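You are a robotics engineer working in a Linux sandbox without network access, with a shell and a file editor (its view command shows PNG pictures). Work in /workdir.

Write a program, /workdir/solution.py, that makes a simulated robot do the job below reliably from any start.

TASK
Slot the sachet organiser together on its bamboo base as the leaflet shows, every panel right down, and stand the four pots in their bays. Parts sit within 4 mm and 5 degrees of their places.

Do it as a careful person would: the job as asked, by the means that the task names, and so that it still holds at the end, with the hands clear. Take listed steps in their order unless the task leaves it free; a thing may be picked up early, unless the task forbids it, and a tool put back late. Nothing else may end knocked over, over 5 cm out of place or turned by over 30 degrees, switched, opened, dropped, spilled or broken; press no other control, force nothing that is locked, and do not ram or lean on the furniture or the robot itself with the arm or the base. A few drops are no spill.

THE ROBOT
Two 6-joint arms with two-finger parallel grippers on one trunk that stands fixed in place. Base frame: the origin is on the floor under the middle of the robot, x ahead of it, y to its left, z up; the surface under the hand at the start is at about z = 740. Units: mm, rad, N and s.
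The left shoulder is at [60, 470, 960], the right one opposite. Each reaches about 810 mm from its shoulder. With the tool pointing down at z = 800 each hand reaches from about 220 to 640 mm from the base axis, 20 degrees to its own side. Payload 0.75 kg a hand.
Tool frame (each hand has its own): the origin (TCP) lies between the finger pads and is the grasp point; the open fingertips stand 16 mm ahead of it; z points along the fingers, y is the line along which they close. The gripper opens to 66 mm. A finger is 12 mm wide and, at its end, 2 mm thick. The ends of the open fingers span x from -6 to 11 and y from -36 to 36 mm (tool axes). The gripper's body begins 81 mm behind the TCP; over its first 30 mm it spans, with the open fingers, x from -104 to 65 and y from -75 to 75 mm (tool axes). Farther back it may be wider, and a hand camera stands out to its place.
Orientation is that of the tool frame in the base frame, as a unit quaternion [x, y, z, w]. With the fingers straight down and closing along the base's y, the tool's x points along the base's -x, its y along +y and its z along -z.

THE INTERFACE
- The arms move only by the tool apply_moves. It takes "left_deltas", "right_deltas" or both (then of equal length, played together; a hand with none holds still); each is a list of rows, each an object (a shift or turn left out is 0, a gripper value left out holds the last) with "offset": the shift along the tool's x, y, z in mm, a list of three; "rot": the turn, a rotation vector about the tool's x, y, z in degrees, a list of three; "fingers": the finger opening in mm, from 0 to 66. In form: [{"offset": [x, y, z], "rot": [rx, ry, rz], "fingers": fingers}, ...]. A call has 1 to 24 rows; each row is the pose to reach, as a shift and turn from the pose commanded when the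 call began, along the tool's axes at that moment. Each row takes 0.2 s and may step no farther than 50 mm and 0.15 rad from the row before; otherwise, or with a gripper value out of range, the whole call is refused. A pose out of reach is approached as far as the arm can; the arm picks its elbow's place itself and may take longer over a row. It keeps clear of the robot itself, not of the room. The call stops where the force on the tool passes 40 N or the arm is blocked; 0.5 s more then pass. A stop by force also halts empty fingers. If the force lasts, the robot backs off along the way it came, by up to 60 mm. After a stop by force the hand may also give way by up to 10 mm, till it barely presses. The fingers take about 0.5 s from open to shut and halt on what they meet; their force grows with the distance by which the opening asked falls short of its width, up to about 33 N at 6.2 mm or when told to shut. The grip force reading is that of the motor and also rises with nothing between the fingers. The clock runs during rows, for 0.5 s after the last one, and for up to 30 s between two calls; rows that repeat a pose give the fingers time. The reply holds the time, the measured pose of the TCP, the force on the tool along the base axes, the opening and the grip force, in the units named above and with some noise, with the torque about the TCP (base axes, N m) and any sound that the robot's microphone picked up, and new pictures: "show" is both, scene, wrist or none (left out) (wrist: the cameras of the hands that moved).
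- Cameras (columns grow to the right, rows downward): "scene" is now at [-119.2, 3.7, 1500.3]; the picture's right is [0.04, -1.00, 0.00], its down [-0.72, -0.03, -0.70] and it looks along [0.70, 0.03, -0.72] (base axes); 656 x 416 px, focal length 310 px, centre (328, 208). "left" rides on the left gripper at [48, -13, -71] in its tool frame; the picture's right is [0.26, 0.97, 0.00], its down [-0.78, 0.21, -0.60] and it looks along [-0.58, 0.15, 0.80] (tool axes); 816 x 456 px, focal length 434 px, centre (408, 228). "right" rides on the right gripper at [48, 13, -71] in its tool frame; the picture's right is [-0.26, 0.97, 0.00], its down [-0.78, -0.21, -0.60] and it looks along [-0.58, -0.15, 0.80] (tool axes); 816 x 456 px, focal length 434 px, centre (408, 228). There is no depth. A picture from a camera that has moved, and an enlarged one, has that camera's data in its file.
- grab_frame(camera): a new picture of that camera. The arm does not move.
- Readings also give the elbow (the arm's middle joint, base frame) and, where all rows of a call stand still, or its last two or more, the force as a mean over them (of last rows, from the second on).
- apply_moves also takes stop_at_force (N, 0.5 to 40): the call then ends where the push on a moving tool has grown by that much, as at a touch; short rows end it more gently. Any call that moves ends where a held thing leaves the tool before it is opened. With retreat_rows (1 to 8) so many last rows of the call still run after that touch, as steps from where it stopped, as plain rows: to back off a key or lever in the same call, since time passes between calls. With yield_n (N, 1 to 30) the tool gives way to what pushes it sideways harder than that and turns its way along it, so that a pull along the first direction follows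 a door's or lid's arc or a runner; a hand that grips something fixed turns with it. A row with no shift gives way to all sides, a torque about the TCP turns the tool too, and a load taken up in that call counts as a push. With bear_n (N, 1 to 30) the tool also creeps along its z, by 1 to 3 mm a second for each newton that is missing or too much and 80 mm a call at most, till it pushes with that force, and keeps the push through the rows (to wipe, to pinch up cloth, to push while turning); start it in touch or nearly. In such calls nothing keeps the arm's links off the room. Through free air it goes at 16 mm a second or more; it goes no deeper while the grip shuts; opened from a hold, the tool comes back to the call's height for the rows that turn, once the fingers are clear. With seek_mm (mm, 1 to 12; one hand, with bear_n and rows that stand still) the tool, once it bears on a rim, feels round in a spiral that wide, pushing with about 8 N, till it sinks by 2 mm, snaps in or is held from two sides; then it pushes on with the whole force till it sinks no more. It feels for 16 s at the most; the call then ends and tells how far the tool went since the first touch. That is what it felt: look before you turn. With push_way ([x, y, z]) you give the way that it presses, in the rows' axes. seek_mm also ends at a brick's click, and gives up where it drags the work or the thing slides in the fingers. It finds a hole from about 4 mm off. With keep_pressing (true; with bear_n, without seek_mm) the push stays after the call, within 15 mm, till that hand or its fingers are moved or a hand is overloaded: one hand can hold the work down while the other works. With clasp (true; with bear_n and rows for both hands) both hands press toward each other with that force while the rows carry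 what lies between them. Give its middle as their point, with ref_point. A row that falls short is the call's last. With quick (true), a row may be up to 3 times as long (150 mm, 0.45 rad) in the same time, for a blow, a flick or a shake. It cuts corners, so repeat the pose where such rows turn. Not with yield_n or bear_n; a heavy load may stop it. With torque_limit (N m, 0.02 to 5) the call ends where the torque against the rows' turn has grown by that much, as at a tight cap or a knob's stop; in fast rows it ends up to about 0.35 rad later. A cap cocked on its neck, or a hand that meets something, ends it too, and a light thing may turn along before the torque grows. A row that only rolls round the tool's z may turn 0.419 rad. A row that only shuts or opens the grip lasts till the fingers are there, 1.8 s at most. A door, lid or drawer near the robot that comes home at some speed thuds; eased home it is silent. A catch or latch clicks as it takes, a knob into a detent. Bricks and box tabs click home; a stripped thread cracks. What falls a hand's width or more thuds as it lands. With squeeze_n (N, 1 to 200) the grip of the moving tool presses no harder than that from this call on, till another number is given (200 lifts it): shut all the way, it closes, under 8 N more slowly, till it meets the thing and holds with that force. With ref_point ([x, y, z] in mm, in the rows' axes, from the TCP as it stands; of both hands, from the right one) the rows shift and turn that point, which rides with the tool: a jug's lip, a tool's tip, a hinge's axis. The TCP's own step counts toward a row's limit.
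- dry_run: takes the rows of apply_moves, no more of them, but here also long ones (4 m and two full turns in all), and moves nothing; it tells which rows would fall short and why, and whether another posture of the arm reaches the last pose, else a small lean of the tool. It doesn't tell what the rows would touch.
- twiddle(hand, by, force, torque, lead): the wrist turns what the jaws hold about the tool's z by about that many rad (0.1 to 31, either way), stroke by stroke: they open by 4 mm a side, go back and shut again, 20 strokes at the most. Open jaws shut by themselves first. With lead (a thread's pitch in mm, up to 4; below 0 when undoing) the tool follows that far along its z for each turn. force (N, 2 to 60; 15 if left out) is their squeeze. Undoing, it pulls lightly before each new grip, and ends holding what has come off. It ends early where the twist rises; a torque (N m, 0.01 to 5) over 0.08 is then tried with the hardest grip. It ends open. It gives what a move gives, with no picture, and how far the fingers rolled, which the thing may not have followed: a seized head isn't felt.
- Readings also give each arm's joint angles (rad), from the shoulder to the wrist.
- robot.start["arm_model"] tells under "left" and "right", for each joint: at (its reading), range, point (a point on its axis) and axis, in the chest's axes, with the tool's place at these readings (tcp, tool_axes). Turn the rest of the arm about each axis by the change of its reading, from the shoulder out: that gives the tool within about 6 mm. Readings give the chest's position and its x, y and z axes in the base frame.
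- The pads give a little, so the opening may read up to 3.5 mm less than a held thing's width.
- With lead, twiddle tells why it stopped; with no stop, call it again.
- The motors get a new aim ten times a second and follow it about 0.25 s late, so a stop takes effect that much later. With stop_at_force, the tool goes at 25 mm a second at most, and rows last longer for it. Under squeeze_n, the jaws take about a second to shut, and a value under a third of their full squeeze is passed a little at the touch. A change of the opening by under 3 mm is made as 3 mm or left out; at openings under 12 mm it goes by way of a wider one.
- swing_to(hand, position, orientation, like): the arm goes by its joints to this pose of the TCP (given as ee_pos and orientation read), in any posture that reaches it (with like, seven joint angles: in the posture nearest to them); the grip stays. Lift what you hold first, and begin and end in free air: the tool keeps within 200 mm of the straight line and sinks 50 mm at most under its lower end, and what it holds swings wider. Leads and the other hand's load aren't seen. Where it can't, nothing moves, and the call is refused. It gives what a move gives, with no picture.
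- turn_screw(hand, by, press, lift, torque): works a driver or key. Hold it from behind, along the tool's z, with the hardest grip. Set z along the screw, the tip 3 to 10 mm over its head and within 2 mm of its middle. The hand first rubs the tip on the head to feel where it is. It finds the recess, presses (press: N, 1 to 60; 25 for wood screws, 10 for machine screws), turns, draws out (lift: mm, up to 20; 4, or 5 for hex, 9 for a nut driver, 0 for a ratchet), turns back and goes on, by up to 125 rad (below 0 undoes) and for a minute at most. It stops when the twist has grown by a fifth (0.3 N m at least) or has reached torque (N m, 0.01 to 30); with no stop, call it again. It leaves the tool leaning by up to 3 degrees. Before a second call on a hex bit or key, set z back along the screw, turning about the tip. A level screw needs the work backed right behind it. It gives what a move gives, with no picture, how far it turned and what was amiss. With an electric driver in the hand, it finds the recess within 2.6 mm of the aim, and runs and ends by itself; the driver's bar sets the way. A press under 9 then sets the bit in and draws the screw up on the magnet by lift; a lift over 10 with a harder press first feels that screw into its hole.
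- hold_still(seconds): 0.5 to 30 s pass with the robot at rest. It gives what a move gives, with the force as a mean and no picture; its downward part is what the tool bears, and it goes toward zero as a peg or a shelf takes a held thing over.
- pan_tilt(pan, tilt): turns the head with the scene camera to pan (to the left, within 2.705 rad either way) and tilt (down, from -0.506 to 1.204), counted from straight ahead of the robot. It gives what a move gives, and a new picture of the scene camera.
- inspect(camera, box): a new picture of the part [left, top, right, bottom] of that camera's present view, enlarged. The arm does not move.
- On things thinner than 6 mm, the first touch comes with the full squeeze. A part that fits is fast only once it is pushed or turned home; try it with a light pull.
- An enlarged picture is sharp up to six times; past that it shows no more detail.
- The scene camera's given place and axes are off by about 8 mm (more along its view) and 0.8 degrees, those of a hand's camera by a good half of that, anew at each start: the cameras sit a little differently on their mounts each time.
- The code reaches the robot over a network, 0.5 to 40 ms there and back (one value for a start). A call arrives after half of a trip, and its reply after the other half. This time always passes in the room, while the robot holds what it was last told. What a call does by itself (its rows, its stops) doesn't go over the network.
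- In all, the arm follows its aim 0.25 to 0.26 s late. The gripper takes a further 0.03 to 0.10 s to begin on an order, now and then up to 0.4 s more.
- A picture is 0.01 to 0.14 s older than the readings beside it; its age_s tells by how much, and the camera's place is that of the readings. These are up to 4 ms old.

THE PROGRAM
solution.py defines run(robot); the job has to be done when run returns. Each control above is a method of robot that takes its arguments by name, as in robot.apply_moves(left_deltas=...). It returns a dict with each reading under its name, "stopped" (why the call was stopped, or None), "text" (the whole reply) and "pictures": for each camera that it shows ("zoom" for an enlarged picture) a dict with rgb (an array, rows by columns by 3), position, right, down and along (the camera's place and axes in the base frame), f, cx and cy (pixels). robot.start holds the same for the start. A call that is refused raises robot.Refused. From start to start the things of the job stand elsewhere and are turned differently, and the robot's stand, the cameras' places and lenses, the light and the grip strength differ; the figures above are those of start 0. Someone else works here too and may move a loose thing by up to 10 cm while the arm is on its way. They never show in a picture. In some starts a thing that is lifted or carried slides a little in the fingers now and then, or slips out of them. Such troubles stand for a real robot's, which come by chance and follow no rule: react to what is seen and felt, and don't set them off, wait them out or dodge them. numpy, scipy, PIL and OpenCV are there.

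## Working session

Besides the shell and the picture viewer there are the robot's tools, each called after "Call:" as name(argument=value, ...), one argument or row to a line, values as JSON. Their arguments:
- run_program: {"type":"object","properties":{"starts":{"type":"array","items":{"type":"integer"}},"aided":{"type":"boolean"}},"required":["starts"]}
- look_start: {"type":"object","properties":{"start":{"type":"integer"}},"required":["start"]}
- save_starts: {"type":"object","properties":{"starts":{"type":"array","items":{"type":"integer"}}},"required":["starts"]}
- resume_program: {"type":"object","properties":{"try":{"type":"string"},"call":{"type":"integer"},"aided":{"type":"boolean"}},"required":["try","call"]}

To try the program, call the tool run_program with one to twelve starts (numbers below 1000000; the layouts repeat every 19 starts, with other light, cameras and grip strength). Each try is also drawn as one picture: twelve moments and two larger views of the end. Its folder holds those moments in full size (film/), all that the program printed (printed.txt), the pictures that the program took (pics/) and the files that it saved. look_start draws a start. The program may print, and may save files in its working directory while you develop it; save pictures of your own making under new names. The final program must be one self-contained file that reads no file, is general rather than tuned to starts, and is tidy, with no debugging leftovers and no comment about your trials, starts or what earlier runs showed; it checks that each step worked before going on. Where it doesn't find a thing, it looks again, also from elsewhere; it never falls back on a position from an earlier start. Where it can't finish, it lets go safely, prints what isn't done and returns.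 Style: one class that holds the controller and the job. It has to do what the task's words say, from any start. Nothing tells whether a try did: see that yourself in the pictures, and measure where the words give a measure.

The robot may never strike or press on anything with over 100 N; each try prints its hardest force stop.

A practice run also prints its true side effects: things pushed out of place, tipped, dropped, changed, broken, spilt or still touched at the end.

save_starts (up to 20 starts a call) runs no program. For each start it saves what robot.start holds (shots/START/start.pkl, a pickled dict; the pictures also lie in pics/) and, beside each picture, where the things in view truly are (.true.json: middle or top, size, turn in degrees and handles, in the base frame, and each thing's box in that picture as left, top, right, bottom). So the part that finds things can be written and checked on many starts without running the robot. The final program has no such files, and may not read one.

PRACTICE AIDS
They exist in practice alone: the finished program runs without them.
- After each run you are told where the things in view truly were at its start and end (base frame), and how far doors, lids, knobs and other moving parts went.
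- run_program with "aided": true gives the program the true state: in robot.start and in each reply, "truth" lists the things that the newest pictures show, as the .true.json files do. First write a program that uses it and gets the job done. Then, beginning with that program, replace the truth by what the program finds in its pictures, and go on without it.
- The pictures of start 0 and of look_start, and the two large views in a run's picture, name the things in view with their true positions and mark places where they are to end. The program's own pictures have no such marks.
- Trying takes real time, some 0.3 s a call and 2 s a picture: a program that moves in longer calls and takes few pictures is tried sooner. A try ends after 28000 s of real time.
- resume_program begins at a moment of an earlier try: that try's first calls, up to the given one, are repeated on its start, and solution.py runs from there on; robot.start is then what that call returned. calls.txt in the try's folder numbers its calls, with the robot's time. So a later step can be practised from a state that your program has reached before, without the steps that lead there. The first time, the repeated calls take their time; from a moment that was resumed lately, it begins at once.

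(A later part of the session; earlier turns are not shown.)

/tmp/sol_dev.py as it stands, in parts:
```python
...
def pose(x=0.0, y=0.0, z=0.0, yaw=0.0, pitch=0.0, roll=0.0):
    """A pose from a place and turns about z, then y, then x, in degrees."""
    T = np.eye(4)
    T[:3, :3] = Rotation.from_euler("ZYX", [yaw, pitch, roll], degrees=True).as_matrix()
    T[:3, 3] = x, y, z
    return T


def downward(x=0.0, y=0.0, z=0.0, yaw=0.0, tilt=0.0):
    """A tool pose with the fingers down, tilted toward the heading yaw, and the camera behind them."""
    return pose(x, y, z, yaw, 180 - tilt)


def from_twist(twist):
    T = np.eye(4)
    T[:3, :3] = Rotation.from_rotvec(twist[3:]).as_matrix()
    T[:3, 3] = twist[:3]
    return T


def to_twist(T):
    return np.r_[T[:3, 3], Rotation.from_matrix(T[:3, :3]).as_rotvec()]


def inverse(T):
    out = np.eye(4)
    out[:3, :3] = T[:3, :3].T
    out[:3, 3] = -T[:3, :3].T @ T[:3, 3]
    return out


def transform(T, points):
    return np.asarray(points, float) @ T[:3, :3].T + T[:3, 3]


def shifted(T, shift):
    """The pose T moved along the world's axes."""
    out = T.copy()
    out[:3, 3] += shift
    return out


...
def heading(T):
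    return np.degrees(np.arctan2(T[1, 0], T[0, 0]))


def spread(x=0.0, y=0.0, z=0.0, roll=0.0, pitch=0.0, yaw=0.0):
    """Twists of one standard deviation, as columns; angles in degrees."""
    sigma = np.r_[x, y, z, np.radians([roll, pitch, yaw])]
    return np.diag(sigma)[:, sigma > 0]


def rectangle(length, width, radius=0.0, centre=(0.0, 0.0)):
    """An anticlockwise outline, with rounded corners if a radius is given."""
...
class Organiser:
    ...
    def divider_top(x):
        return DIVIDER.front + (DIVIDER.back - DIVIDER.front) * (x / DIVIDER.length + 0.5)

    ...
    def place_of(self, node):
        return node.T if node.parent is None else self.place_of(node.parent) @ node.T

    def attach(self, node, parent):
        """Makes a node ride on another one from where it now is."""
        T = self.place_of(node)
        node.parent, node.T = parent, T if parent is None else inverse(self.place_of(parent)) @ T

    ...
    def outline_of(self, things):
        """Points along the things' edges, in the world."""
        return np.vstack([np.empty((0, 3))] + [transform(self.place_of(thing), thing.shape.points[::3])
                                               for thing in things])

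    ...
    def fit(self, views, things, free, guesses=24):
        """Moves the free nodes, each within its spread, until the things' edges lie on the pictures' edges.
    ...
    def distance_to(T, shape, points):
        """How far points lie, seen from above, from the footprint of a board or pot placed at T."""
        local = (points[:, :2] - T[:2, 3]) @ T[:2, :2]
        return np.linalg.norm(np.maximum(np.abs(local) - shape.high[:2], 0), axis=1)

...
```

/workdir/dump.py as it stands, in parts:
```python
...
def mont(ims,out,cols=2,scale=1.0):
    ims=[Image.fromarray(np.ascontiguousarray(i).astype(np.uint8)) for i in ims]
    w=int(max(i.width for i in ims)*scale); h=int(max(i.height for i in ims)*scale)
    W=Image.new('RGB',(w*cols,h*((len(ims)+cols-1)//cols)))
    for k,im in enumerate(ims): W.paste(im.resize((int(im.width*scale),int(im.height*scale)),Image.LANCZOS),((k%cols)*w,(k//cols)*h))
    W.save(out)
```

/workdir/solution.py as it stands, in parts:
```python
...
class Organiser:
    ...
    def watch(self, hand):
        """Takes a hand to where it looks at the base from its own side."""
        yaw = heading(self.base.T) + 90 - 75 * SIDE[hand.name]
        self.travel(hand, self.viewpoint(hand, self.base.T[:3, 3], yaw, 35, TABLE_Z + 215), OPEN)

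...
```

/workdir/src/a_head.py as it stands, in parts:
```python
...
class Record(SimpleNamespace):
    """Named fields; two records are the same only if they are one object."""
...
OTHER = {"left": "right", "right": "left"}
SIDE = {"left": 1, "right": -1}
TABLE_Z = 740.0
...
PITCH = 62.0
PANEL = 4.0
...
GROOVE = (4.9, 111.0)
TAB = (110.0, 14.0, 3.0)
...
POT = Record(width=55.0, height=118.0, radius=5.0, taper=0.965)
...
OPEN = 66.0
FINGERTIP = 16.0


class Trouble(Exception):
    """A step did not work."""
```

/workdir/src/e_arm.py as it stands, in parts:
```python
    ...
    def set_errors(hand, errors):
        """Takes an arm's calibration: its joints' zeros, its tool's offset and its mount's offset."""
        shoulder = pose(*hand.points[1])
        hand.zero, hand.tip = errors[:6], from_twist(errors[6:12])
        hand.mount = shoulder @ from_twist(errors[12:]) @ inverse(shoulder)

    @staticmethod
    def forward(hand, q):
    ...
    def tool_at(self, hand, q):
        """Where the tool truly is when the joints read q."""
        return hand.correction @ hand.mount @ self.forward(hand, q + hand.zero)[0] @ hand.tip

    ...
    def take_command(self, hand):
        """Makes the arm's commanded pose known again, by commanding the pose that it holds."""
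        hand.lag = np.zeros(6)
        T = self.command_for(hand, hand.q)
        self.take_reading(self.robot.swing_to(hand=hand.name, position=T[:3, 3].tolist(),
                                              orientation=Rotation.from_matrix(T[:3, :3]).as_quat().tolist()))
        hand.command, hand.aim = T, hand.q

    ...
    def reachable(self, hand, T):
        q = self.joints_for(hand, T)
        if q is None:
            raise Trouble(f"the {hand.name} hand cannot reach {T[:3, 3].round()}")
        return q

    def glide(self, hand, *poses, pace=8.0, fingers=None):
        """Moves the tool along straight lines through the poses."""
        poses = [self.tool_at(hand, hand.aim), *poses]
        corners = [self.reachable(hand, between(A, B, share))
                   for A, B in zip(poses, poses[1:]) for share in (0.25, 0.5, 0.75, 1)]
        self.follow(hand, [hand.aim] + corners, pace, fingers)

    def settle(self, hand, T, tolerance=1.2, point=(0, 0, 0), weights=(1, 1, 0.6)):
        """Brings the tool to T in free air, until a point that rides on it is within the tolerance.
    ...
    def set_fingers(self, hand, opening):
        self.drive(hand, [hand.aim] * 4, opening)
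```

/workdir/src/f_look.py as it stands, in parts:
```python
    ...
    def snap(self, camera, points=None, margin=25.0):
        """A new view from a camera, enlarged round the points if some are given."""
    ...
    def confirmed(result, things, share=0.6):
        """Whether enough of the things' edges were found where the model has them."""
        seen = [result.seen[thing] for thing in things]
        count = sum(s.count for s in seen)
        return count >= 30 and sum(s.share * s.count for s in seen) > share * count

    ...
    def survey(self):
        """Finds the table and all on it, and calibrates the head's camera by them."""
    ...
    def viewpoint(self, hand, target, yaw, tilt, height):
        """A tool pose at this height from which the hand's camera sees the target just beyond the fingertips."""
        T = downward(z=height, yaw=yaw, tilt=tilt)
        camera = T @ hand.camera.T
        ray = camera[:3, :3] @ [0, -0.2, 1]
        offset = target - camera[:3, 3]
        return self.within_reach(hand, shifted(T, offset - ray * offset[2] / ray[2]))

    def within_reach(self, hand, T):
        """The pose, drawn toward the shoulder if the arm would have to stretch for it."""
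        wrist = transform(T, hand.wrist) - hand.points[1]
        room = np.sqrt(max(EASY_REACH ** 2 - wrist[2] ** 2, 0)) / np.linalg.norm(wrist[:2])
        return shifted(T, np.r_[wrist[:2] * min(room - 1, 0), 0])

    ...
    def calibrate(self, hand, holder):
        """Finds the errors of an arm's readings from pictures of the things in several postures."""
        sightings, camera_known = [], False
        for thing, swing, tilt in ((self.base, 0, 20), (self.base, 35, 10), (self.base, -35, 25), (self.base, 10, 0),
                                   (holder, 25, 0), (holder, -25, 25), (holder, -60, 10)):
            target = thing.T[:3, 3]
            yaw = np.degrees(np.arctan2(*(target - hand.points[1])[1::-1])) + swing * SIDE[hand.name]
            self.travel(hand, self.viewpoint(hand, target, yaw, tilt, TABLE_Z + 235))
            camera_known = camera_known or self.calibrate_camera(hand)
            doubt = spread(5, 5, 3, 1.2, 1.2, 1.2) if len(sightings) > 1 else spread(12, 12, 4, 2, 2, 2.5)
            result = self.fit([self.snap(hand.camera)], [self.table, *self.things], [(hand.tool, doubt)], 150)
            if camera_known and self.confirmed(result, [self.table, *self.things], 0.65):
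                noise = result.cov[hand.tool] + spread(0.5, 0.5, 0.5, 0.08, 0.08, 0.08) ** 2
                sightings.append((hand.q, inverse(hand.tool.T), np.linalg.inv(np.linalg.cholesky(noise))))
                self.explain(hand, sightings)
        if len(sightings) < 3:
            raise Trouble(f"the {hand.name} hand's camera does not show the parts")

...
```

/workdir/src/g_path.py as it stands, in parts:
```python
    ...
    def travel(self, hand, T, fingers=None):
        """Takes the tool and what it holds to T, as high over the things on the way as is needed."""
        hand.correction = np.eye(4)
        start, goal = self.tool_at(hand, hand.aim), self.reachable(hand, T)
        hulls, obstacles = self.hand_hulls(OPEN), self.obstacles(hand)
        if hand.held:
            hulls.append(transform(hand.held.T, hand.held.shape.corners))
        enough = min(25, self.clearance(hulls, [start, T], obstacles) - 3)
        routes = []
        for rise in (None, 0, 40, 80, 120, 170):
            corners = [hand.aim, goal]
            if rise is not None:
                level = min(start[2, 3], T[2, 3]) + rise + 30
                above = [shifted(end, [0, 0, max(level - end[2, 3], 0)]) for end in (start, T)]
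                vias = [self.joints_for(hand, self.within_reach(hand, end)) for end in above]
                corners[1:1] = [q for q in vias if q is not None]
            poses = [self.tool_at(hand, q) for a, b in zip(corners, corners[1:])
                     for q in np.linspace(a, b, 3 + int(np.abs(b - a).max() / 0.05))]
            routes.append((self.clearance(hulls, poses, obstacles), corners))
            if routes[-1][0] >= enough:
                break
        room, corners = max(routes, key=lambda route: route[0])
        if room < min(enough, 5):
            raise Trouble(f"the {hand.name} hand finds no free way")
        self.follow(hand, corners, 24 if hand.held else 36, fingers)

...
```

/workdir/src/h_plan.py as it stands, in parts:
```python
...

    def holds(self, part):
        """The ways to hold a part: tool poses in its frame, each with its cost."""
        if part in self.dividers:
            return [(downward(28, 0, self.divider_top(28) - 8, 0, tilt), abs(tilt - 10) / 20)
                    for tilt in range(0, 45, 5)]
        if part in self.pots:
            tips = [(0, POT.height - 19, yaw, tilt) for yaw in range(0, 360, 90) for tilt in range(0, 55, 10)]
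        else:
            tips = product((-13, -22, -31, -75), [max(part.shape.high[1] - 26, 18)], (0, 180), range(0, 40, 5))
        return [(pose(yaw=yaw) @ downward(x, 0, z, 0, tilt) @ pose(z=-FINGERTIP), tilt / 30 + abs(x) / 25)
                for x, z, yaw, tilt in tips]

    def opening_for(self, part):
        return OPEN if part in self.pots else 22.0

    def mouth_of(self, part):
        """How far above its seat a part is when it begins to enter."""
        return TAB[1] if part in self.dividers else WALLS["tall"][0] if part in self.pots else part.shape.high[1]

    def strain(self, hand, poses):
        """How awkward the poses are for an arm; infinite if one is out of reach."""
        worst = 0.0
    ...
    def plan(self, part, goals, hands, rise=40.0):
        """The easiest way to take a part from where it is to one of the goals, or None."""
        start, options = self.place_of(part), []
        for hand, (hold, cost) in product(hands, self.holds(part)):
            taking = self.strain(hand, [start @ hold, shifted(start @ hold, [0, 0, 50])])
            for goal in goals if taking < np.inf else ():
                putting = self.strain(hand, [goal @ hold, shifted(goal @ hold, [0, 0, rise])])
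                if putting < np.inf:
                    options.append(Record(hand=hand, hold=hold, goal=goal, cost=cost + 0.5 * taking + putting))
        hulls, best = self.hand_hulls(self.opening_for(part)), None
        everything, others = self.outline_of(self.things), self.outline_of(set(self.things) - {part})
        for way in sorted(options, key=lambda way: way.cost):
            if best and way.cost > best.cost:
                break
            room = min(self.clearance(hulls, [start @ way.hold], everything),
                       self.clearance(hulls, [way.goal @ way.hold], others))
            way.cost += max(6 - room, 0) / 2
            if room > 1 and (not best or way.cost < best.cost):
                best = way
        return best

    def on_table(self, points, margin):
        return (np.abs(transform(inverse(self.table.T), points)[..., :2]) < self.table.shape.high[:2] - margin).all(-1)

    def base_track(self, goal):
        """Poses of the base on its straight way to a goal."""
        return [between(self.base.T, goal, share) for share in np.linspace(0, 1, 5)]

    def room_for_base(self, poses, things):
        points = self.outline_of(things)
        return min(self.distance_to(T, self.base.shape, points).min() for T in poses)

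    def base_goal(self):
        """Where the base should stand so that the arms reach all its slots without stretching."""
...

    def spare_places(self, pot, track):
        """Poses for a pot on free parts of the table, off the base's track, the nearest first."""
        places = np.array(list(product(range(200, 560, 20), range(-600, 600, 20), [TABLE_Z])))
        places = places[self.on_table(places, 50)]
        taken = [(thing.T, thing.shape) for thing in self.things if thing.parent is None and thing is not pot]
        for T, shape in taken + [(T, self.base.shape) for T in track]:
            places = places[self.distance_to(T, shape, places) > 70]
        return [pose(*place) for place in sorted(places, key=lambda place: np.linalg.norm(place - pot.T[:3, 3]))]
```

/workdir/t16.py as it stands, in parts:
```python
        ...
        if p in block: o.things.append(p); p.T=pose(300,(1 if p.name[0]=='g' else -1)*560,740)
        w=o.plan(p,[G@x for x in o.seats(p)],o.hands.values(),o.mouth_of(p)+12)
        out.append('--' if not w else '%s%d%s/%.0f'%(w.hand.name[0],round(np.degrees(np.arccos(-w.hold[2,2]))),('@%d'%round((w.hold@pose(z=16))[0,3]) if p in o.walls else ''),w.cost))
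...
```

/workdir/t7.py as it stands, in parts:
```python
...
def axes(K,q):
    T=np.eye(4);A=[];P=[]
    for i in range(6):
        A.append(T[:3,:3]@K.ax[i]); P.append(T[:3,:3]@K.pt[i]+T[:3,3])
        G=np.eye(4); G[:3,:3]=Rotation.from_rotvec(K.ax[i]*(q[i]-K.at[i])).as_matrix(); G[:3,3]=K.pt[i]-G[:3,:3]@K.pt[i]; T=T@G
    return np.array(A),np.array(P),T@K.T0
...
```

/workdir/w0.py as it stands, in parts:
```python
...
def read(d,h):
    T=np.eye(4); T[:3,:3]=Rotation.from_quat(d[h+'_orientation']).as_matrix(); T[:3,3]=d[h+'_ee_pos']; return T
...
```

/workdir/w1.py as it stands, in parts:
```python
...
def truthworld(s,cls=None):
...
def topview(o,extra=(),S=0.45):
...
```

```bash
cd /workdir; python3 - <<'EOF'
s=open('src/e_arm.py').read()
s=s.replace("""        hand.mount = shoulder @ from_twist(errors[12:]) @ inverse(shoulder)
""","""        hand.mount = shoulder @ from_twist(errors[12:]) @ inverse(shoulder)
        hand.shoulder = hand.points[1] + errors[12:15]
""")
open('src/e_arm.py','w').write(s)
s=open('src/f_look.py').read()
s=s.replace("wrist = transform(T, hand.wrist) - hand.points[1]","wrist = transform(T, hand.wrist) - hand.shoulder").replace("(target - hand.points[1])","(target - hand.shoulder)")
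open('src/f_look.py','w').write(s)
s=open('src/h_plan.py').read()
s=s.replace("hand.points[1]","hand.shoulder")
a=s.index("    def holds("); b=s.index("    def mouth_of")
s=s[:a]+'''    def holds(self, part):
        """The ways to hold a part: tool poses in its frame, each with its cost."""
        def tips_at(x, z, tilt):
            return downward(x, 0, z, 0, tilt) @ pose(z=-FINGERTIP)

        if part is self.base:
            return [(pose(k * PITCH, yaw=90) @ tips_at(x, 5, tilt), tilt / 10 + np.hypot(x, k * PITCH) / 60)
                    for k, x, tilt in product((-1.5, -0.5, 0.5, 1.5), (0, -20, -40), (0, 10, 20))]
        if part in self.dividers:
            return [(downward(28, 0, self.divider_top(28) - 8, 0, tilt), abs(tilt - 15) / 20)
                    for tilt in range(5, 50, 5)]
        if part in self.pots:
            return [(pose(yaw=yaw) @ tips_at(0, POT.height - 19, tilt), tilt / 30)
                    for yaw, tilt in product(range(0, 360, 90), range(0, 55, 10))]
        return [(tips_at(x, max(part.shape.high[1] - 25, 18), tilt), tilt / 30 + abs(x) / 20)
                for x, tilt in product((-12, -22, -31, -74), range(0, 50, 5))]

    def opening_for(self, part):
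        return PITCH - 2 if part is self.base else OPEN if part in self.pots else 20.0

'''+s[b:]
open('src/h_plan.py','w').write(s)
EOF
cat > src/i_move.py <<'EOF'

    # ------------------------------------------------------------------ checking by sight

    def look(self, cameras, things, free, points, guesses=24):
        """Fits the things to close views of the points, and corrects the hands that took part."""
        hands = [hand for hand in self.hands.values() if hand.camera in cameras]
        views = [self.snap(camera, points) for camera in cameras]
        loose = [(hand.tool, spread(1, 1, 1, 0.25, 0.25, 0.25)) for hand in hands]
        result = self.fit(views, things, free + loose, guesses)
        for hand in hands:
            hand.correction = hand.tool.T @ inverse(self.tool_at(hand, hand.q)) @ hand.correction
        return result

    def locate(self, hand, root):
        """Refines the place of a thing on the table with the hand's camera."""
        before, family = root.T, self.family(root)
        result = self.look([hand.camera], family, [(root, spread(4, 4, yaw=2))], self.outline_of(family), 60)
        if not self.confirmed(result, family, 0.5):
            root.T = before
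            raise Trouble(f"the {root.name} is not where it was")

    def watch(self, hand):
        """Takes a hand to where it looks at the base from its own side."""
        yaw = heading(self.base.T) + 90 + 65 * SIDE[OTHER[hand.name]]
        self.travel(hand, self.viewpoint(hand, self.base.T[:3, 3], yaw, 38, TABLE_Z + 200), OPEN)

    @staticmethod
    def slack_in_grip(part, *sigmas):
        """The spread of a held part about the fingers' pads, in the part's own frame."""
        return np.array([to_twist(inverse(part.T) @ from_twist(twist) @ part.T) for twist in spread(*sigmas).T]).T

    # ------------------------------------------------------------------ taking and putting

    def approach(self, way, part):
        """Brings the open hand over a part and returns the pose at which to grip it."""
        hand = way.hand
        self.travel(hand, shifted(self.place_of(part) @ way.hold, [0, 0, 50]), OPEN)
        self.locate(hand, part.parent or part)
        grip = self.place_of(part) @ way.hold
        self.glide(hand, shifted(grip, [0, 0, 42]), fingers=self.opening_for(part))
        self.settle(hand, shifted(grip, [0, 0, 42]), 2)
        self.glide(hand, grip, pace=6)
        return grip

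    def grip(self, hand, part, width):
        self.set_fingers(hand, 0)
        if not width - 4 < hand.gap < width + 1.5 or hand.gap < 1.5:
            raise Trouble(f"the {hand.name} hand did not get hold of the {part.name}")
        self.attach(part, hand.tool)
        hand.held = part

    def take(self, way, part):
        """Picks a part up and lifts it clear of what it stood in."""
        hand = way.hand
        grip = self.approach(way, part)
        self.settle(hand, grip, 2)
        self.grip(hand, part, POT.width if part in self.pots else PANEL)
        part.T = from_twist(to_twist(part.T @ way.hold) * [1, 0, 1, 0, 1, 0]) @ inverse(way.hold)
        self.glide(hand, shifted(grip, [0, 0, 40]), pace=6)

    def let_go(self, hand, parent):
        """Eases the hand's push, opens it and lifts it off the part, which now rides on the parent."""
        part, hand.held = hand.held, None
        hand.aim, hand.lag = hand.q, np.zeros(6)
        self.attach(part, parent)
        self.set_fingers(hand, hand.gap + 3)
        self.set_fingers(hand, self.opening_for(part))
        self.glide(hand, shifted(hand.tool.T, [0, 0, 45]), pace=6)

    def stand_upright(self, thing, height):
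        thing.T = pose(*thing.T[:2, 3], height, heading(thing.T))

    def carry(self, hand, goal, height):
        """Takes the held part to this height over a goal."""
        self.travel(hand, shifted(goal, [0, 0, height]) @ inverse(hand.held.T))

    def shift_pot(self, pot, hand, track=(), taker=None):
        """Stands a pot on a free part of the table, off the track and where the taker reaches it."""
        for place in self.spare_places(pot, track):
            goals = [place @ pose(yaw=yaw) for yaw in range(0, 360, 30)]
            if taker:
                goals = [goal for goal in goals
                         if min(cost + self.strain(taker, [goal @ hold]) for hold, cost in self.holds(pot)) < 1.5]
            way = self.plan(pot, goals, [hand])
            if way and way.putting < 1.5:
                break
        else:
            raise Trouble(f"there is no room to stand the {pot.name} aside")
        self.park(self.hands[OTHER[hand.name]])
        self.take(way, pot)
        self.carry(hand, way.goal, 30)
        self.glide(hand, shifted(way.goal, [0, 0, -3]) @ inverse(pot.T), pace=4)
        self.let_go(hand, None)
        self.stand_upright(pot, TABLE_Z)
        self.locate(hand, pot)

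    def draw_base(self, goal):
        """Slides the base to the goal with a fingertip in each of two grooves."""
        way = self.plan(self.base, [goal], self.hands.values())
        if not way:
            raise Trouble("no hand reaches the base")
        hand, height = way.hand, self.base.T[2, 3]
        self.park(self.hands[OTHER[hand.name]])
        above = self.approach(way, self.base)
        self.settle(hand, above, 0.6, (0, 0, FINGERTIP))
        self.glide(hand, shifted(above, [0, 0, -11.5]), pace=2)
        if above[2, 3] - hand.tool.T[2, 3] < 7.5:
            raise Trouble("the fingertips missed the base's grooves")
        self.grip(hand, self.base, PITCH - GROOVE[0])
        aim = goal
        for _ in range(3):
            self.glide(hand, aim @ inverse(self.base.T), pace=5)
            miss = to_twist(inverse(self.place_of(self.base)) @ goal) * [1, 1, 0, 0, 0, 1]
            if np.abs(miss * [1, 1, 0, 0, 0, 150]).max() < 3:
                break
            aim = aim @ from_twist(miss)
        self.let_go(hand, None)
        self.stand_upright(self.base, height)
        self.locate(hand, self.base)

    # ------------------------------------------------------------------ slotting together

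    def offset_from(self, seat, part, point=(0, 0, 0)):
        """How far a point of a part lies from where it belongs, along the part's axes."""
        return transform(inverse(self.base.T @ seat) @ self.place_of(part), point) - point

    def sight(self, hand, part, seat):
        """Measures how the held part lies in the fingers and over the base."""
        helper = self.hands[OTHER[hand.name]]
        things = self.family(self.base) + [part]
        free = [(self.base, spread(2, 2, yaw=1)), (part, self.slack_in_grip(part, 2.5, 0.3, 2.5, 0.3, 2, 0.3))]
        points = np.vstack([self.outline_of([part]), transform(self.base.T @ seat, rectangle(150, 130) @ np.eye(2, 3))])
        result = self.look([hand.camera, helper.camera, self.head], things, free, points, 60)
        if not self.confirmed(result, [self.base]):
            raise Trouble("the base is not where it was")
        if not self.confirmed(result, [part], 0.5):
            raise Trouble(f"the {part.name} is not seen in the hand")

    def slot_divider(self, hand, part, seat):
        """Puts the tab's rear corner in its groove, feeling for it if need be, and then lowers the rest."""
        corner = np.array([TAB[0] / 2 - TAB[2], 0, -TAB[1]])

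        def tool(depth, side=0.0, lean=5.0):
            T = pose(*corner + [-0.5 * lean, side, TAB[1] - depth], pitch=lean) @ pose(*-corner)
            return self.base.T @ seat @ T @ inverse(part.T)

        self.travel(hand, tool(-16))
        self.sight(hand, part, seat)
        self.glide(hand, tool(-4), pace=3)
        self.settle(hand, tool(-4), 0.5, transform(part.T, corner), (0.5, 1, 0.3))
        for side in (0, 2.5, -2.5, 4.5, -4.5):
            self.glide(hand, tool(7, side), pace=1)
            _, side, height = self.offset_from(seat, part, corner)
            if height < TAB[1] - 3.5:
                break
        else:
            raise Trouble("the divider does not find its groove")
        self.glide(hand, tool(7, side), tool(8, side, 0), tool(TAB[1] + 8, side, 0), pace=2)

    def lower_in(self, hand, part, seat):
        """Lowers a wall or a pot straight into its place."""
        def tool(height):
            return self.base.T @ shifted(seat, [0, 0, height]) @ inverse(part.T)

        mouth = self.mouth_of(part)
        self.travel(hand, tool(mouth + 16))
        self.sight(hand, part, seat)
        self.settle(hand, tool(mouth + 6), 0.8, part.T[:3, 3], (1, 1, 0.3))
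        self.glide(hand, tool(-6), pace=4)

    def put_in(self, part, hand):
        seats = self.seats(part)
        goals = [self.base.T @ seat for seat in seats]
        way = self.plan(part, goals, [hand], self.mouth_of(part) + 16)
        if not way:
            raise Trouble(f"the {hand.name} hand cannot take the {part.name} to its place")
        seat = inverse(self.base.T) @ way.goal
        self.watch(self.hands[OTHER[hand.name]])
        self.take(way, part)
        (self.slot_divider if part in self.dividers else self.lower_in)(hand, part, seat)
        self.let_go(hand, self.base)
        part.T = seat

    # ------------------------------------------------------------------ the job

    def prepare(self):
        for hand in self.hands.values():
            self.take_command(hand)
        for hand in self.hands.values():
            self.park(hand)
        self.survey()
        for hand, holder in ((self.left, self.divider_holder), (self.right, self.wall_holder)):
            self.calibrate(hand, holder)
            self.park(hand)

    def hand_for(self, part):
        return self.left if part in self.dividers + self.pots[:2] else self.right

    def arrange(self):
        """Stands the pots where they are wanted and draws the base within reach of both hands."""
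        goal = self.base_goal()
        track = self.base_track(goal)
        for pot in sorted(self.pots, key=lambda pot: self.room_for_base(track, [pot])):
            hand = self.hand_for(pot)
            if not self.plan(pot, [pot.T], [hand]):
                self.shift_pot(pot, self.hands[OTHER[hand.name]], taker=hand)
            if self.room_for_base(track, [pot]) < 25:
                self.shift_pot(pot, hand, track)
        self.draw_base(goal)
EOF
python3 - <<'EOF'
s=open('/workdir/src/h_plan.py').read()
s=s.replace("""                    options.append(Record(hand=hand, hold=hold, goal=goal, cost=cost + 0.5 * taking + putting))
""","""                    options.append(Record(hand=hand, hold=hold, goal=goal, putting=putting,
                                          cost=cost + 0.5 * taking + putting))
""")
open('/workdir/src/h_plan.py','w').write(s)
s=open('/workdir/src/g_path.py').read()
s=s.replace("""        start, goal = self.tool_at(hand, hand.aim), self.reachable(hand, T)
""","""        start, goal = self.tool_at(hand, hand.aim), self.reachable(hand, T)
        if np.abs(goal - hand.aim).max() < 0.03 and not hand.held:
            return
""")
open('/workdir/src/g_path.py','w').write(s)
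EOF
cat > t22.py <<'EOF'
from w1 import *
# offline dry run of the arrangement
class Dry(Organiser):
    def park(s,h): pass
    def take(s,way,part): s.way=way; print('   ',part.name,way.hand.name,part.T[:2,3].round(),'->',way.goal[:2,3].round(),'tilt',round(np.degrees(np.arccos(-way.hold[2,2]))),'cost %.1f'%way.cost,'%.1fs'%(time.time()-s.t0)); part.T=way.goal; s.t0=time.time()
    carry=glide=let_go=locate=lambda s,*a,**k:None
    def draw_base(s,goal):
        w=s.plan(s.base,[goal],s.hands.values()); print('    base',w and (w.hand.name,(w.hold@pose(z=16))[:2,3],round(np.degrees(np.arccos(-w.hold[2,2]))),round(w.cost,1))); s.base.T=goal
ims=[]
for k in range(19):
    o=truthworld(k,Dry); print(k); o.t0=time.time()
    try: o.arrange()
    except Trouble as e: print('   TROUBLE',e)
    ims.append(topview(o)); out=[]
    for p in o.dividers+o.walls+[o.pots[i] for i in (1,0,2,3)]:
        w=o.plan(p,[o.base.T@x for x in o.seats(p)],[o.hand_for(p)],o.mouth_of(p)+16)
        out.append('--' if not w else '%s%d%s/%.0f'%(w.hand.name[0],round(np.degrees(np.arccos(-w.hold[2,2]))),('@%d'%round((w.hold@pose(z=16))[0,3]) if p in o.walls else ''),w.cost))
        p.parent=o.base; p.T=o.seats(p)[0]
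    print('   ',*out)
mont(ims[:15],'pics/m1.png',3,0.7)
EOF
python3 t22.py | head -130
```

```text
0
    green pot left [301. 203.] -> [300. 340.] tilt 0 cost 0.1 0.6s
    red pot right [298. -32.] -> [ 300. -360.] tilt 0 cost 0.0 0.1s
    yellow pot right [ 476. -358.] -> [300.   0.] tilt 10 cost 0.4 2.0s
    yellow pot left [300.   0.] -> [340. 440.] tilt 0 cost 0.3 0.6s
    base ('left', array([-31.,   0.]), 0, np.float64(1.3))
    l15/0 l15/0 l15/0 l15/0 l25/2 r35@-12/4 r20@-12/3 r15@-22/2 l0/0 l0/0 r30/4 r20/2
1
    green pot left [335. 173.] -> [340. 340.] tilt 0 cost 0.1 0.6s
    red pot right [334.   8.] -> [ 320. -320.] tilt 10 cost 0.5 0.1s
    yellow pot right [ 572. -436.] -> [320. -80.] tilt 0 cost 0.1 0.6s
    yellow pot left [320. -80.] -> [380. 440.] tilt 20 cost 1.6 0.2s
    base ('left', array([-31., -40.]), 0, np.float64(2.0))
    l15/0 l15/0 l15/0 l25/1 l35/3 r35@-12/3 r20@-22/3 r20@-12/2 l20/1 l10/2 r30/3 r20/2
2
    green pot left [333. 192.] -> [ 340. -140.] tilt 40 cost 2.6 0.6s
    red pot right [347.  98.] -> [ 340. -260.] tilt 30 cost 3.0 0.1s
    yellow pot right [ 545. -309.] -> [380. -20.] tilt 10 cost 0.5 0.8s
    yellow pot left [380. -20.] -> [540. 540.] tilt 20 cost 0.9 0.3s
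    base ('left', array([-31., -40.]), 0, np.float64(2.0))
    l15/0 l15/0 l15/0 l20/1 l25/4 r35@-12/5 r20@-22/4 r20@-12/2 l40/3 l0/0 r40/4 r20/2
3
    green pot left [330. 157.] -> [340. 380.] tilt 0 cost 0.0 0.6s
    red pot right [326.  25.] -> [ 340. -240.] tilt 10 cost 0.6 0.1s
   TROUBLE there is no room to stand the yellow pot aside
    l15/0 l15/0 l15/0 l20/1 l30/2 -- -- -- l20/1 -- -- r50/9
4
    green pot left [289.  14.] -> [540. 260.] tilt 10 cost 0.4 0.6s
    red pot right [ 293. -120.] -> [ 300. -400.] tilt 0 cost 0.1 0.2s
    yellow pot right [ 599. -410.] -> [ 360. -120.] tilt 10 cost 0.4 0.5s
    yellow pot left [ 360. -120.] -> [300. 440.] tilt 30 cost 3.3 0.1s
    base ('left', array([-93., -20.]), 0, np.float64(2.4))
    l15/0 l15/0 l15/0 l15/1 l25/2 r30@-12/3 r20@-12/2 r20@-12/2 l10/1 l0/1 r30/3 r10/1
5
    red pot right [293.  20.] -> [ 300. -300.] tilt 10 cost 0.3 0.6s
    green pot left [351. 284.] -> [340. 320.] tilt 0 cost 0.0 0.2s
    yellow pot right [ 600. -328.] -> [280.   0.] tilt 10 cost 0.6 1.3s
    yellow pot left [280.   0.] -> [280. 420.] tilt 0 cost 0.2 0.2s
    base ('left', array([-31.,   0.]), 0, np.float64(1.3))
    l15/0 l15/0 l15/0 l15/0 l25/2 r35@-12/4 r20@-12/3 r20@-12/2 l0/0 l0/0 r30/3 r20/2
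6
    green pot left [341. 199.] -> [340. 360.] tilt 0 cost 0.0 0.6s
    red pot right [365.   4.] -> [ 480. -280.] tilt 10 cost 0.7 0.1s
    yellow pot right [ 678. -288.] -> [400.   0.] tilt 30 cost 1.4 0.6s
    yellow pot left [400.   0.] -> [340. 480.] tilt 20 cost 0.8 0.3s
    base ('left', array([-31., -40.]), 0, np.float64(2.0))
    l15/0 l15/0 l15/0 l20/1 l30/3 r35@-74/7 r25@-12/5 r15@-12/5 l10/1 l0/0 r40/5 r30/2
7
    green pot left [363. 265.] -> [360. 380.] tilt 0 cost 0.0 0.6s
   TROUBLE there is no room to stand the red pot aside
    l15/0 l15/0 l20/1 l30/2 l35/6 -- -- -- l20/1 -- -- --
8
    green pot left [378. 150.] -> [400. 320.] tilt 0 cost 0.0 0.6s
    red pot right [370.  -9.] -> [ 520. -300.] tilt 10 cost 0.5 0.1s
   TROUBLE there is no room to stand the yellow pot aside
    l20/1 l20/1 l30/2 l40/4 -- -- -- -- l30/3 -- -- --
9
    green pot left [358. 148.] -> [360. 320.] tilt 0 cost 0.0 0.6s
    red pot right [394.  -7.] -> [ 340. -320.] tilt 20 cost 0.7 0.1s
    yellow pot right [ 589. -305.] -> [380. -40.] tilt 10 cost 0.4 0.6s
    yellow pot left [380. -40.] -> [420. 400.] tilt 20 cost 1.3 0.2s
    base ('left', array([-93., -40.]), 0, np.float64(2.3))
    l15/0 l15/0 l15/0 l20/1 l30/2 r35@-12/5 r25@-12/5 r20@-22/3 l10/1 l0/1 r40/4 r20/2
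10
    green pot left [332. 156.] -> [360. 300.] tilt 0 cost 0.0 0.6s
    red pot right [326. -59.] -> [ 300. -340.] tilt 0 cost 0.0 0.1s
    yellow pot right [ 523. -392.] -> [320. -60.] tilt 0 cost 0.0 1.4s
    yellow pot left [320. -60.] -> [280. 360.] tilt 20 cost 1.1 0.3s
    base ('left', array([-31., -40.]), 0, np.float64(1.8))
    l15/0 l15/0 l15/0 l15/0 l30/2 r30@-12/3 r20@-12/3 r20@-12/2 l10/0 l0/0 r30/3 r10/1
11
    green pot left [320.  69.] -> [520. 240.] tilt 0 cost 0.2 0.6s
    red pot right [ 303. -117.] -> [ 300. -380.] tilt 0 cost 0.0 0.2s
    yellow pot right [ 629. -401.] -> [340. -80.] tilt 20 cost 0.8 1.5s
    yellow pot left [340. -80.] -> [520. 360.] tilt 30 cost 1.2 0.2s
    base ('left', array([-93., -40.]), 0, np.float64(2.6))
    l15/0 l15/0 l15/0 l25/2 l35/8 r25@-12/2 r10@-22/2 r5@-22/1 l20/1 l0/1 r20/1 r0/0
12
    red pot right [341.  -1.] -> [ 340. -420.] tilt 10 cost 0.4 0.9s
    green pot left [349. 191.] -> [340. 240.] tilt 0 cost 0.0 0.1s
    yellow pot right [ 498. -317.] -> [380. -60.] tilt 0 cost 0.3 1.6s
    yellow pot left [380. -60.] -> [380. 360.] tilt 30 cost 1.8 0.4s
    base ('left', array([-93., -40.]), 0, np.float64(2.4))
    l15/0 l15/0 l20/0 l25/1 l35/2 r35@-12/3 r20@-22/4 r15@-31/4 l20/1 l10/5 r30/3 r20/2
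13
    green pot left [360. 293.] -> [340. 360.] tilt 0 cost 0.1 0.6s
    red pot right [397. 125.] -> [ 500. -340.] tilt 30 cost 3.1 0.2s
    yellow pot right [ 615. -284.] -> [400.  40.] tilt 30 cost 1.3 0.4s
    yellow pot left [400.  40.] -> [400. 440.] tilt 10 cost 0.4 0.1s
    base ('left', array([-31., -20.]), 0, np.float64(1.6))
    l15/0 l15/0 l15/0 l15/0 l20/1 r35@-74/8 r20@-74/7 r20@-74/5 l0/0 l0/0 r50/6 r30/4
14
    green pot left [321. 205.] -> [280. 480.] tilt 0 cost 0.0 0.7s
    red pot right [299.  60.] -> [ 300. -260.] tilt 20 cost 0.8 0.1s
    yellow pot right [ 560. -228.] -> [300.  20.] tilt 10 cost 0.5 1.3s
    yellow pot left [300.  20.] -> [540. 380.] tilt 0 cost 0.1 0.5s
    base ('left', array([-31.,   0.]), 0, np.float64(1.3))
    l15/0 l15/0 l15/0 l15/0 l15/1 r35@-12/5 r20@-22/4 r15@-31/4 l0/0 l0/0 r40/4 r20/2
15
    green pot left [409. 136.] -> [400. 280.] tilt 0 cost 0.1 0.6s
    red pot right [416.  45.] -> [ 400. -340.] tilt 30 cost 1.6 0.1s
    yellow pot right [ 642. -400.] -> [400. -60.] tilt 20 cost 0.8 0.2s
    yellow pot left [400. -60.] -> [440. 380.] tilt 30 cost 1.6 0.1s
    base ('left', array([-93., -40.]), 0, np.float64(3.1))
    l20/0 l20/0 l25/1 l35/2 l40/3 r35@-12/6 r20@-74/5 r20@-22/4 l30/2 l50/10 r40/4 r30/2
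16
    green pot left [319. 274.] -> [320. 340.] tilt 0 cost 0.0 0.6s
    red pot right [304. 121.] -> [ 300. -400.] tilt 20 cost 2.8 0.2s
    yellow pot right [ 460. -300.] -> [280. -40.] tilt 0 cost 0.0 2.2s
    yellow pot left [280. -40.] -> [280. 460.] tilt 10 cost 0.6 0.9s
    base ('left', array([-31., -20.]), 0, np.float64(1.4))
    l15/0 l15/0 l15/0 l15/0 l15/1 r35@-12/4 r20@-22/3 r20@-12/2 l0/0 l0/0 r30/4 r20/2
17
    green pot left [351. 121.] -> [340. 440.] tilt 0 cost 0.0 0.6s
    red pot right [383. -19.] -> [ 460. -280.] tilt 10 cost 0.7 0.1s
    yellow pot right [ 621. -279.] -> [380.   0.] tilt 20 cost 1.0 0.5s
    yellow pot left [380.   0.] -> [360. 540.] tilt 20 cost 0.8 0.3s
    base ('left', array([-31., -40.]), 0, np.float64(2.0))
    l15/0 l15/0 l15/0 l15/1 l30/3 r35@-74/7 r20@-74/5 r20@-22/3 l10/1 l0/0 r40/5 r30/2
18
    green pot left [345. 200.] -> [320. 320.] tilt 0 cost 0.1 0.6s
    red pot right [307.  -4.] -> [ 300. -320.] tilt 0 cost 0.4 0.1s
    yellow pot right [ 549. -350.] -> [320. -40.] tilt 0 cost 0.0 0.4s
    yellow pot left [320. -40.] -> [320. 440.] tilt 20 cost 0.8 0.2s
    base ('left', array([-31.,   0.]), 0, np.float64(1.2))
    l15/0 l15/0 l15/0 l15/0 l30/2 r35@-12/3 r20@-12/3 r20@-12/2 l10/0 l0/0 r30/3 r10/1
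```

```bash
cd /workdir; python3 - <<'EOF'
s=open('src/h_plan.py').read()
a=s.index("    def spare_places(")
s=s[:a]+'''    def spare_places(self, pot, track, hands):
        """Free spots on the table for a pot, off the base's track; first those near it and the hands."""
        places = np.array(list(product(range(200, 700, 10), range(-650, 650, 10), [TABLE_Z])))
        places = places[self.on_table(places, 42)]
        taken = [(thing.T, thing.shape) for thing in self.things if thing.parent is None and thing is not pot]
        room = np.min([self.distance_to(T, shape, places)
                       for T, shape in taken + [(T, self.base.shape) for T in track]], axis=0)
        cost = np.linalg.norm(places - pot.T[:3, 3], axis=1) / 300 + (np.maximum(105 - room, 0) / 30) ** 2
        cost += ~self.on_table(places, 55) * 0.5 + np.maximum(places[:, 0] - 480, 0) / 40
        for hand in hands:
            cost += (np.maximum(np.linalg.norm((places - hand.shoulder)[:, :2], axis=1) - 520, 0) / 60) ** 2
        return [pose(*places[k]) for k in np.argsort(cost) if room[k] > 55][:120:3]

    def effort(self, hand, pot, T, rise=40.0):
        """The least cost at which a hand can hold a pot at T and above it."""
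        return min(cost + self.strain(hand, [T @ hold, shifted(T @ hold, [0, 0, rise])])
                   for hold, cost in self.holds(pot))

    def bay_effort(self, hand, pot, base):
        return self.effort(hand, pot, base @ self.seats(pot)[0], self.mouth_of(pot) + HOVER)
'''
s=s.replace("""                    options.append(Record(hand=hand, hold=hold, goal=goal, putting=putting,
                                          cost=cost + 0.5 * taking + putting))
""","""                    options.append(Record(hand=hand, hold=hold, goal=goal, cost=cost + 0.5 * taking + putting))
""")
open('src/h_plan.py','w').write(s)
s=open('src/a_head.py').read()
s=s.replace("FINGERTIP = 16.0\n","FINGERTIP = 16.0\nHOVER = 16.0\n")
open('src/a_head.py','w').write(s)
s=open('src/i_move.py').read()
a=s.index("    def shift_pot("); b=s.index("        self.park(self.hands[OTHER[hand.name]])\n        self.take(way, pot)")
s=s[:a]+'''    def shift_pot(self, pot, hand, taker, track):
        """Stands a pot on a free part of the table, off the track and where the taker reaches it."""
        for place in self.spare_places(pot, track, {hand, taker}):
            facing = np.degrees(np.arctan2(*(place[:3, 3] - taker.shoulder)[1::-1]))
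            goals = [place @ pose(yaw=facing + yaw) for yaw in range(0, 360, 90)]
            way = self.effort(taker, pot, goals[0]) < 6 and self.plan(pot, goals, [hand])
            if way:
                break
        else:
            raise Trouble(f"there is no room to stand the {pot.name} aside")
'''+s[b:]
a=s.index("    def hand_for(")
s=s[:a]+'''    def arrange(self):
        """Stands the pots where they are wanted and draws the base within reach of both hands."""
        goal = self.base_goal()
        track = self.base_track(goal)
        for pot in sorted(self.pots, key=lambda pot: self.room_for_base(track, [pot])):
            near = [hand for hand in self.hands.values() if self.plan(pot, [pot.T], [hand])]
            if not near:
                raise Trouble(f"no hand reaches the {pot.name}")
            hand = min(self.hands.values(), key=lambda hand: self.bay_effort(hand, pot, goal) + 5 * (hand not in near))
            if hand not in near:
                self.shift_pot(pot, near[0], hand, ())
            if self.room_for_base(track, [pot]) < 25:
                self.shift_pot(pot, hand, hand, track)
        self.draw_base(goal)

    def pots_in_turn(self):
        """The pots, that with the most awkward bay first, while no other stands in the hand's way."""
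        return sorted(self.pots, key=lambda pot: -min(self.bay_effort(hand, pot, self.base.T)
                                                      for hand in self.hands.values()
                                                      if self.effort(hand, pot, pot.T) < np.inf))
'''
s=s.replace("def put_in(self, part, hand):","def put_in(self, part):").replace("""        way = self.plan(part, goals, [hand], self.mouth_of(part) + 16)
        if not way:
            raise Trouble(f"the {hand.name} hand cannot take the {part.name} to its place")
        seat = inverse(self.base.T) @ way.goal
""","""        way = self.plan(part, goals, self.hands.values(), self.mouth_of(part) + HOVER)
        if not way:
            raise Trouble(f"no hand can take the {part.name} to its place")
        hand, seat = way.hand, inverse(self.base.T) @ way.goal
""").replace("tool(mouth + 16)","tool(mouth + HOVER)").replace("tool(-16)","tool(-HOVER)")
open('src/i_move.py','w').write(s)
s=open('t22.py').read()
s=s.replace("[o.pots[i] for i in (1,0,2,3)]","o.pots_in_turn()").replace("[o.hand_for(p)]","o.hands.values()").replace("'%s%d%s/%.0f'%(","'%s%s%d%s/%.0f'%(p.name[0].upper() if p in o.pots else '',")
s=s.replace("print('   ',part.name,way.hand.name,part.T[:2,3].round(),'->',way.goal[:2,3].round(),'tilt',round(np.degrees(np.arccos(-way.hold[2,2]))),'cost %.1f'%way.cost,'%.1fs'%(time.time()-s.t0))","print(part.name[0].upper()+way.hand.name[0],way.goal[:2,3].round(),round(np.degrees(np.arccos(-way.hold[2,2]))),'c%.1f'%way.cost,end='; ')").replace("print(k);","print(k,end=' ');").replace("print('    base',w and (w.hand.name,(w.hold@pose(z=16))[:2,3],round(np.degrees(np.arccos(-w.hold[2,2]))),round(w.cost,1)))","print('base',w and w.hand.name,w and (w.hold@pose(z=16))[:2,3])")
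open('t22.py','w').write(s)
EOF
python3 t22.py | head -130
```

```text
0 Gl [290. 370.] 0 c0.1; Rr [ 300. -400.] 0 c0.0; Yr [290.  10.] 10 c0.6; Yl [310. 500.] 0 c0.1; base left [-31.   0.]
    l15/0 l15/0 l15/0 l15/0 l25/2 r35@-12/4 r20@-12/3 r15@-22/2 Br30/4 Rr20/2 Yl0/0 Gl0/0
1 Gl [340. 390.] 0 c0.1; Rr [ 320. -350.] 10 c0.5; base left [-31. -40.]
    l15/0 l15/0 l15/0 l25/1 l35/3 r35@-12/3 r20@-22/3 r20@-12/2 Yr50/8 Br30/3 Gl20/3 Rr20/2
2 Gl [330. 600.] 0 c0.0; Rr [ 340. -280.] 20 c2.9; Yr [330.   0.] 10 c0.5; Yl [460. 630.] 10 c0.3; base left [-31. -40.]
    l15/0 l15/0 l15/0 l20/1 l25/4 r35@-12/5 r20@-22/4 r20@-12/2 Br40/4 Rr20/2 Gl10/1 Yl0/0
3 Gl [330. 390.] 0 c0.0; Rl [360. 520.] 0 c0.2; Yr [320. -10.] 20 c0.9; Yl [330. 640.] 10 c0.4; base left [-31.   0.]
    l15/0 l15/0 l15/0 l15/0 l25/1 r35@-74/7 r20@-74/6 r20@-12/4 Br40/5 Rl20/2 Gl0/0 Yl0/0
4 Gl [300. 500.] 0 c0.1; Rr [ 290. -420.] 0 c0.1; base left [-93. -20.]
    l15/0 l15/0 l15/0 l15/1 l25/2 r30@-12/3 r20@-12/2 r20@-12/2 Yr50/7 Br30/3 Rr10/1 Gl10/2
5 Rr [ 290. -320.] 10 c0.3; Gl [320. 340.] 0 c0.0; Yr [270.  10.] 10 c0.8; Yl [370. 460.] 0 c0.0; base left [-31.   0.]
    l15/0 l15/0 l15/0 l15/0 l25/2 r35@-12/4 r20@-12/3 r20@-12/2 Br30/3 Rr20/2 Gl0/0 Yl0/0
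6 Gl [350. 590.] 0 c0.0; Rr [ 480. -300.] 10 c0.6; Yr [340.   0.] 30 c1.8; Yl [480. 610.] 10 c0.4; base left [-31. -40.]
    l15/0 l15/0 l15/0 l20/1 l30/3 r35@-74/7 r25@-12/5 r15@-12/5 Br40/5 Rr30/2 Gl10/1 Yl0/0
7 Gl [340. 410.] 0 c0.0; Rl [350. 540.] 0 c0.0; Yr [330.  20.] 30 c1.5; Yl [420. 640.] 0 c0.2; base left [-31. -20.]
    l15/0 l15/0 l15/0 l15/0 l15/1 r40@-74/11 r25@-74/8 r25@-12/8 Br50/7 Rl10/1 Gl0/0 Yl0/0
8 Gl [390. 350.] 0 c0.0; Rr [ 480. -430.] 10 c0.5; Yr [390. -10.] 30 c1.7; Yl [410. 480.] 20 c0.7; base left [-31. -40.]
    l20/1 l15/1 l15/1 l30/2 l40/6 r35@-74/9 r20@-74/7 r20@-74/5 Br50/6 Rr30/4 Gl20/2 Yl10/1
9 Gl [360. 350.] 0 c0.0; Rr [ 340. -420.] 20 c0.7; Yr [340.   0.] 10 c0.6; Yl [440. 460.] 10 c0.4; base left [-93. -40.]
    l15/0 l15/0 l15/0 l20/1 l30/2 r35@-12/5 r25@-12/5 r20@-22/3 Br40/4 Rr20/2 Gl10/2 Yl0/1
10 Gl [290. 330.] 0 c0.0; Rr [ 290. -510.] 0 c0.0; base left [-31. -40.]
    l15/0 l15/0 l15/0 l15/0 l30/2 r30@-12/3 r20@-12/3 r20@-12/2 Yr50/7 Br30/3 Rr10/1 Gl10/1
11 Gl [280. 480.] 0 c0.1; Rr [ 300. -400.] 0 c0.0; base left [-93. -40.]
    l15/0 l15/0 l15/0 l25/2 l35/8 r25@-12/2 r10@-22/2 r5@-22/1 Yr40/5 Gl20/2 Br20/1 Rr0/0
12 Rr [ 430. -440.] 10 c0.4; Gl [340. 320.] 0 c0.0; Yr [340.   0.] 10 c0.5; Yl [370. 450.] 10 c0.4; base left [-93. -40.]
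    l15/0 l15/0 l20/0 l25/1 l35/2 r35@-12/3 r20@-22/4 r15@-31/4 Br30/3 Gl20/5 Rr20/2 Yl10/5
13 Gl [340. 390.] 0 c0.1; Rl [370. 520.] 0 c0.0; Yr [340.  50.] 30 c1.6; Yl [450. 640.] 0 c0.0; base left [-31. -20.]
    l15/0 l15/0 l15/0 l15/0 l20/1 r35@-74/8 r20@-74/7 r20@-74/5 Br50/6 Rl20/2 Gl0/0 Yl0/0
14 Gl [280. 580.] 0 c0.0; Rl [480. 640.] 0 c0.0; Yr [280.  40.] 20 c1.0; Yl [270. 350.] 0 c0.0; base left [-31.   0.]
    l15/0 l15/0 l15/0 l15/0 l15/1 r35@-12/5 r20@-22/4 r15@-31/4 Br40/4 Rl10/1 Gl0/0 Yl0/0
15 Gl [390. 310.] 0 c0.1; Rr [ 380. -360.] 20 c1.9; Yr [380.   0.] 20 c0.8; Yl [440. 430.] 20 c0.7; base left [-93. -40.]
    l20/0 l20/0 l25/1 l35/2 l40/3 r35@-12/6 r20@-74/5 r20@-22/4 Br40/4 Gl50/10 Rr30/3 Yl50/10
16 Gl [290. 370.] 0 c0.0; Rl [290. 510.] 0 c0.0; Yr [280.  10.] 10 c0.5; Yl [370. 630.] 0 c0.0; base left [-31. -20.]
    l15/0 l15/0 l15/0 l15/0 l15/1 r35@-12/4 r20@-22/3 r20@-12/2 Br30/4 Rl20/2 Yl0/0 Gl0/0
17 Gl [350. 560.] 0 c0.0; Rr [ 500. -290.] 10 c0.7; Yr [350.  20.] 20 c1.1; Yl [480. 610.] 10 c0.3; base left [-31. -40.]
    l15/0 l15/0 l15/0 l15/1 l30/3 r35@-74/7 r20@-74/5 r20@-22/3 Br40/5 Rr30/2 Gl10/1 Yl0/0
18 Gl [300. 330.] 0 c0.1; Rr [ 300. -350.] 0 c0.4; base left [-31.   0.]
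    l15/0 l15/0 l15/0 l15/0 l30/2 r35@-12/3 r20@-12/3 r20@-12/2 Yr50/7 Br30/3 Rr10/1 Gl10/1
```

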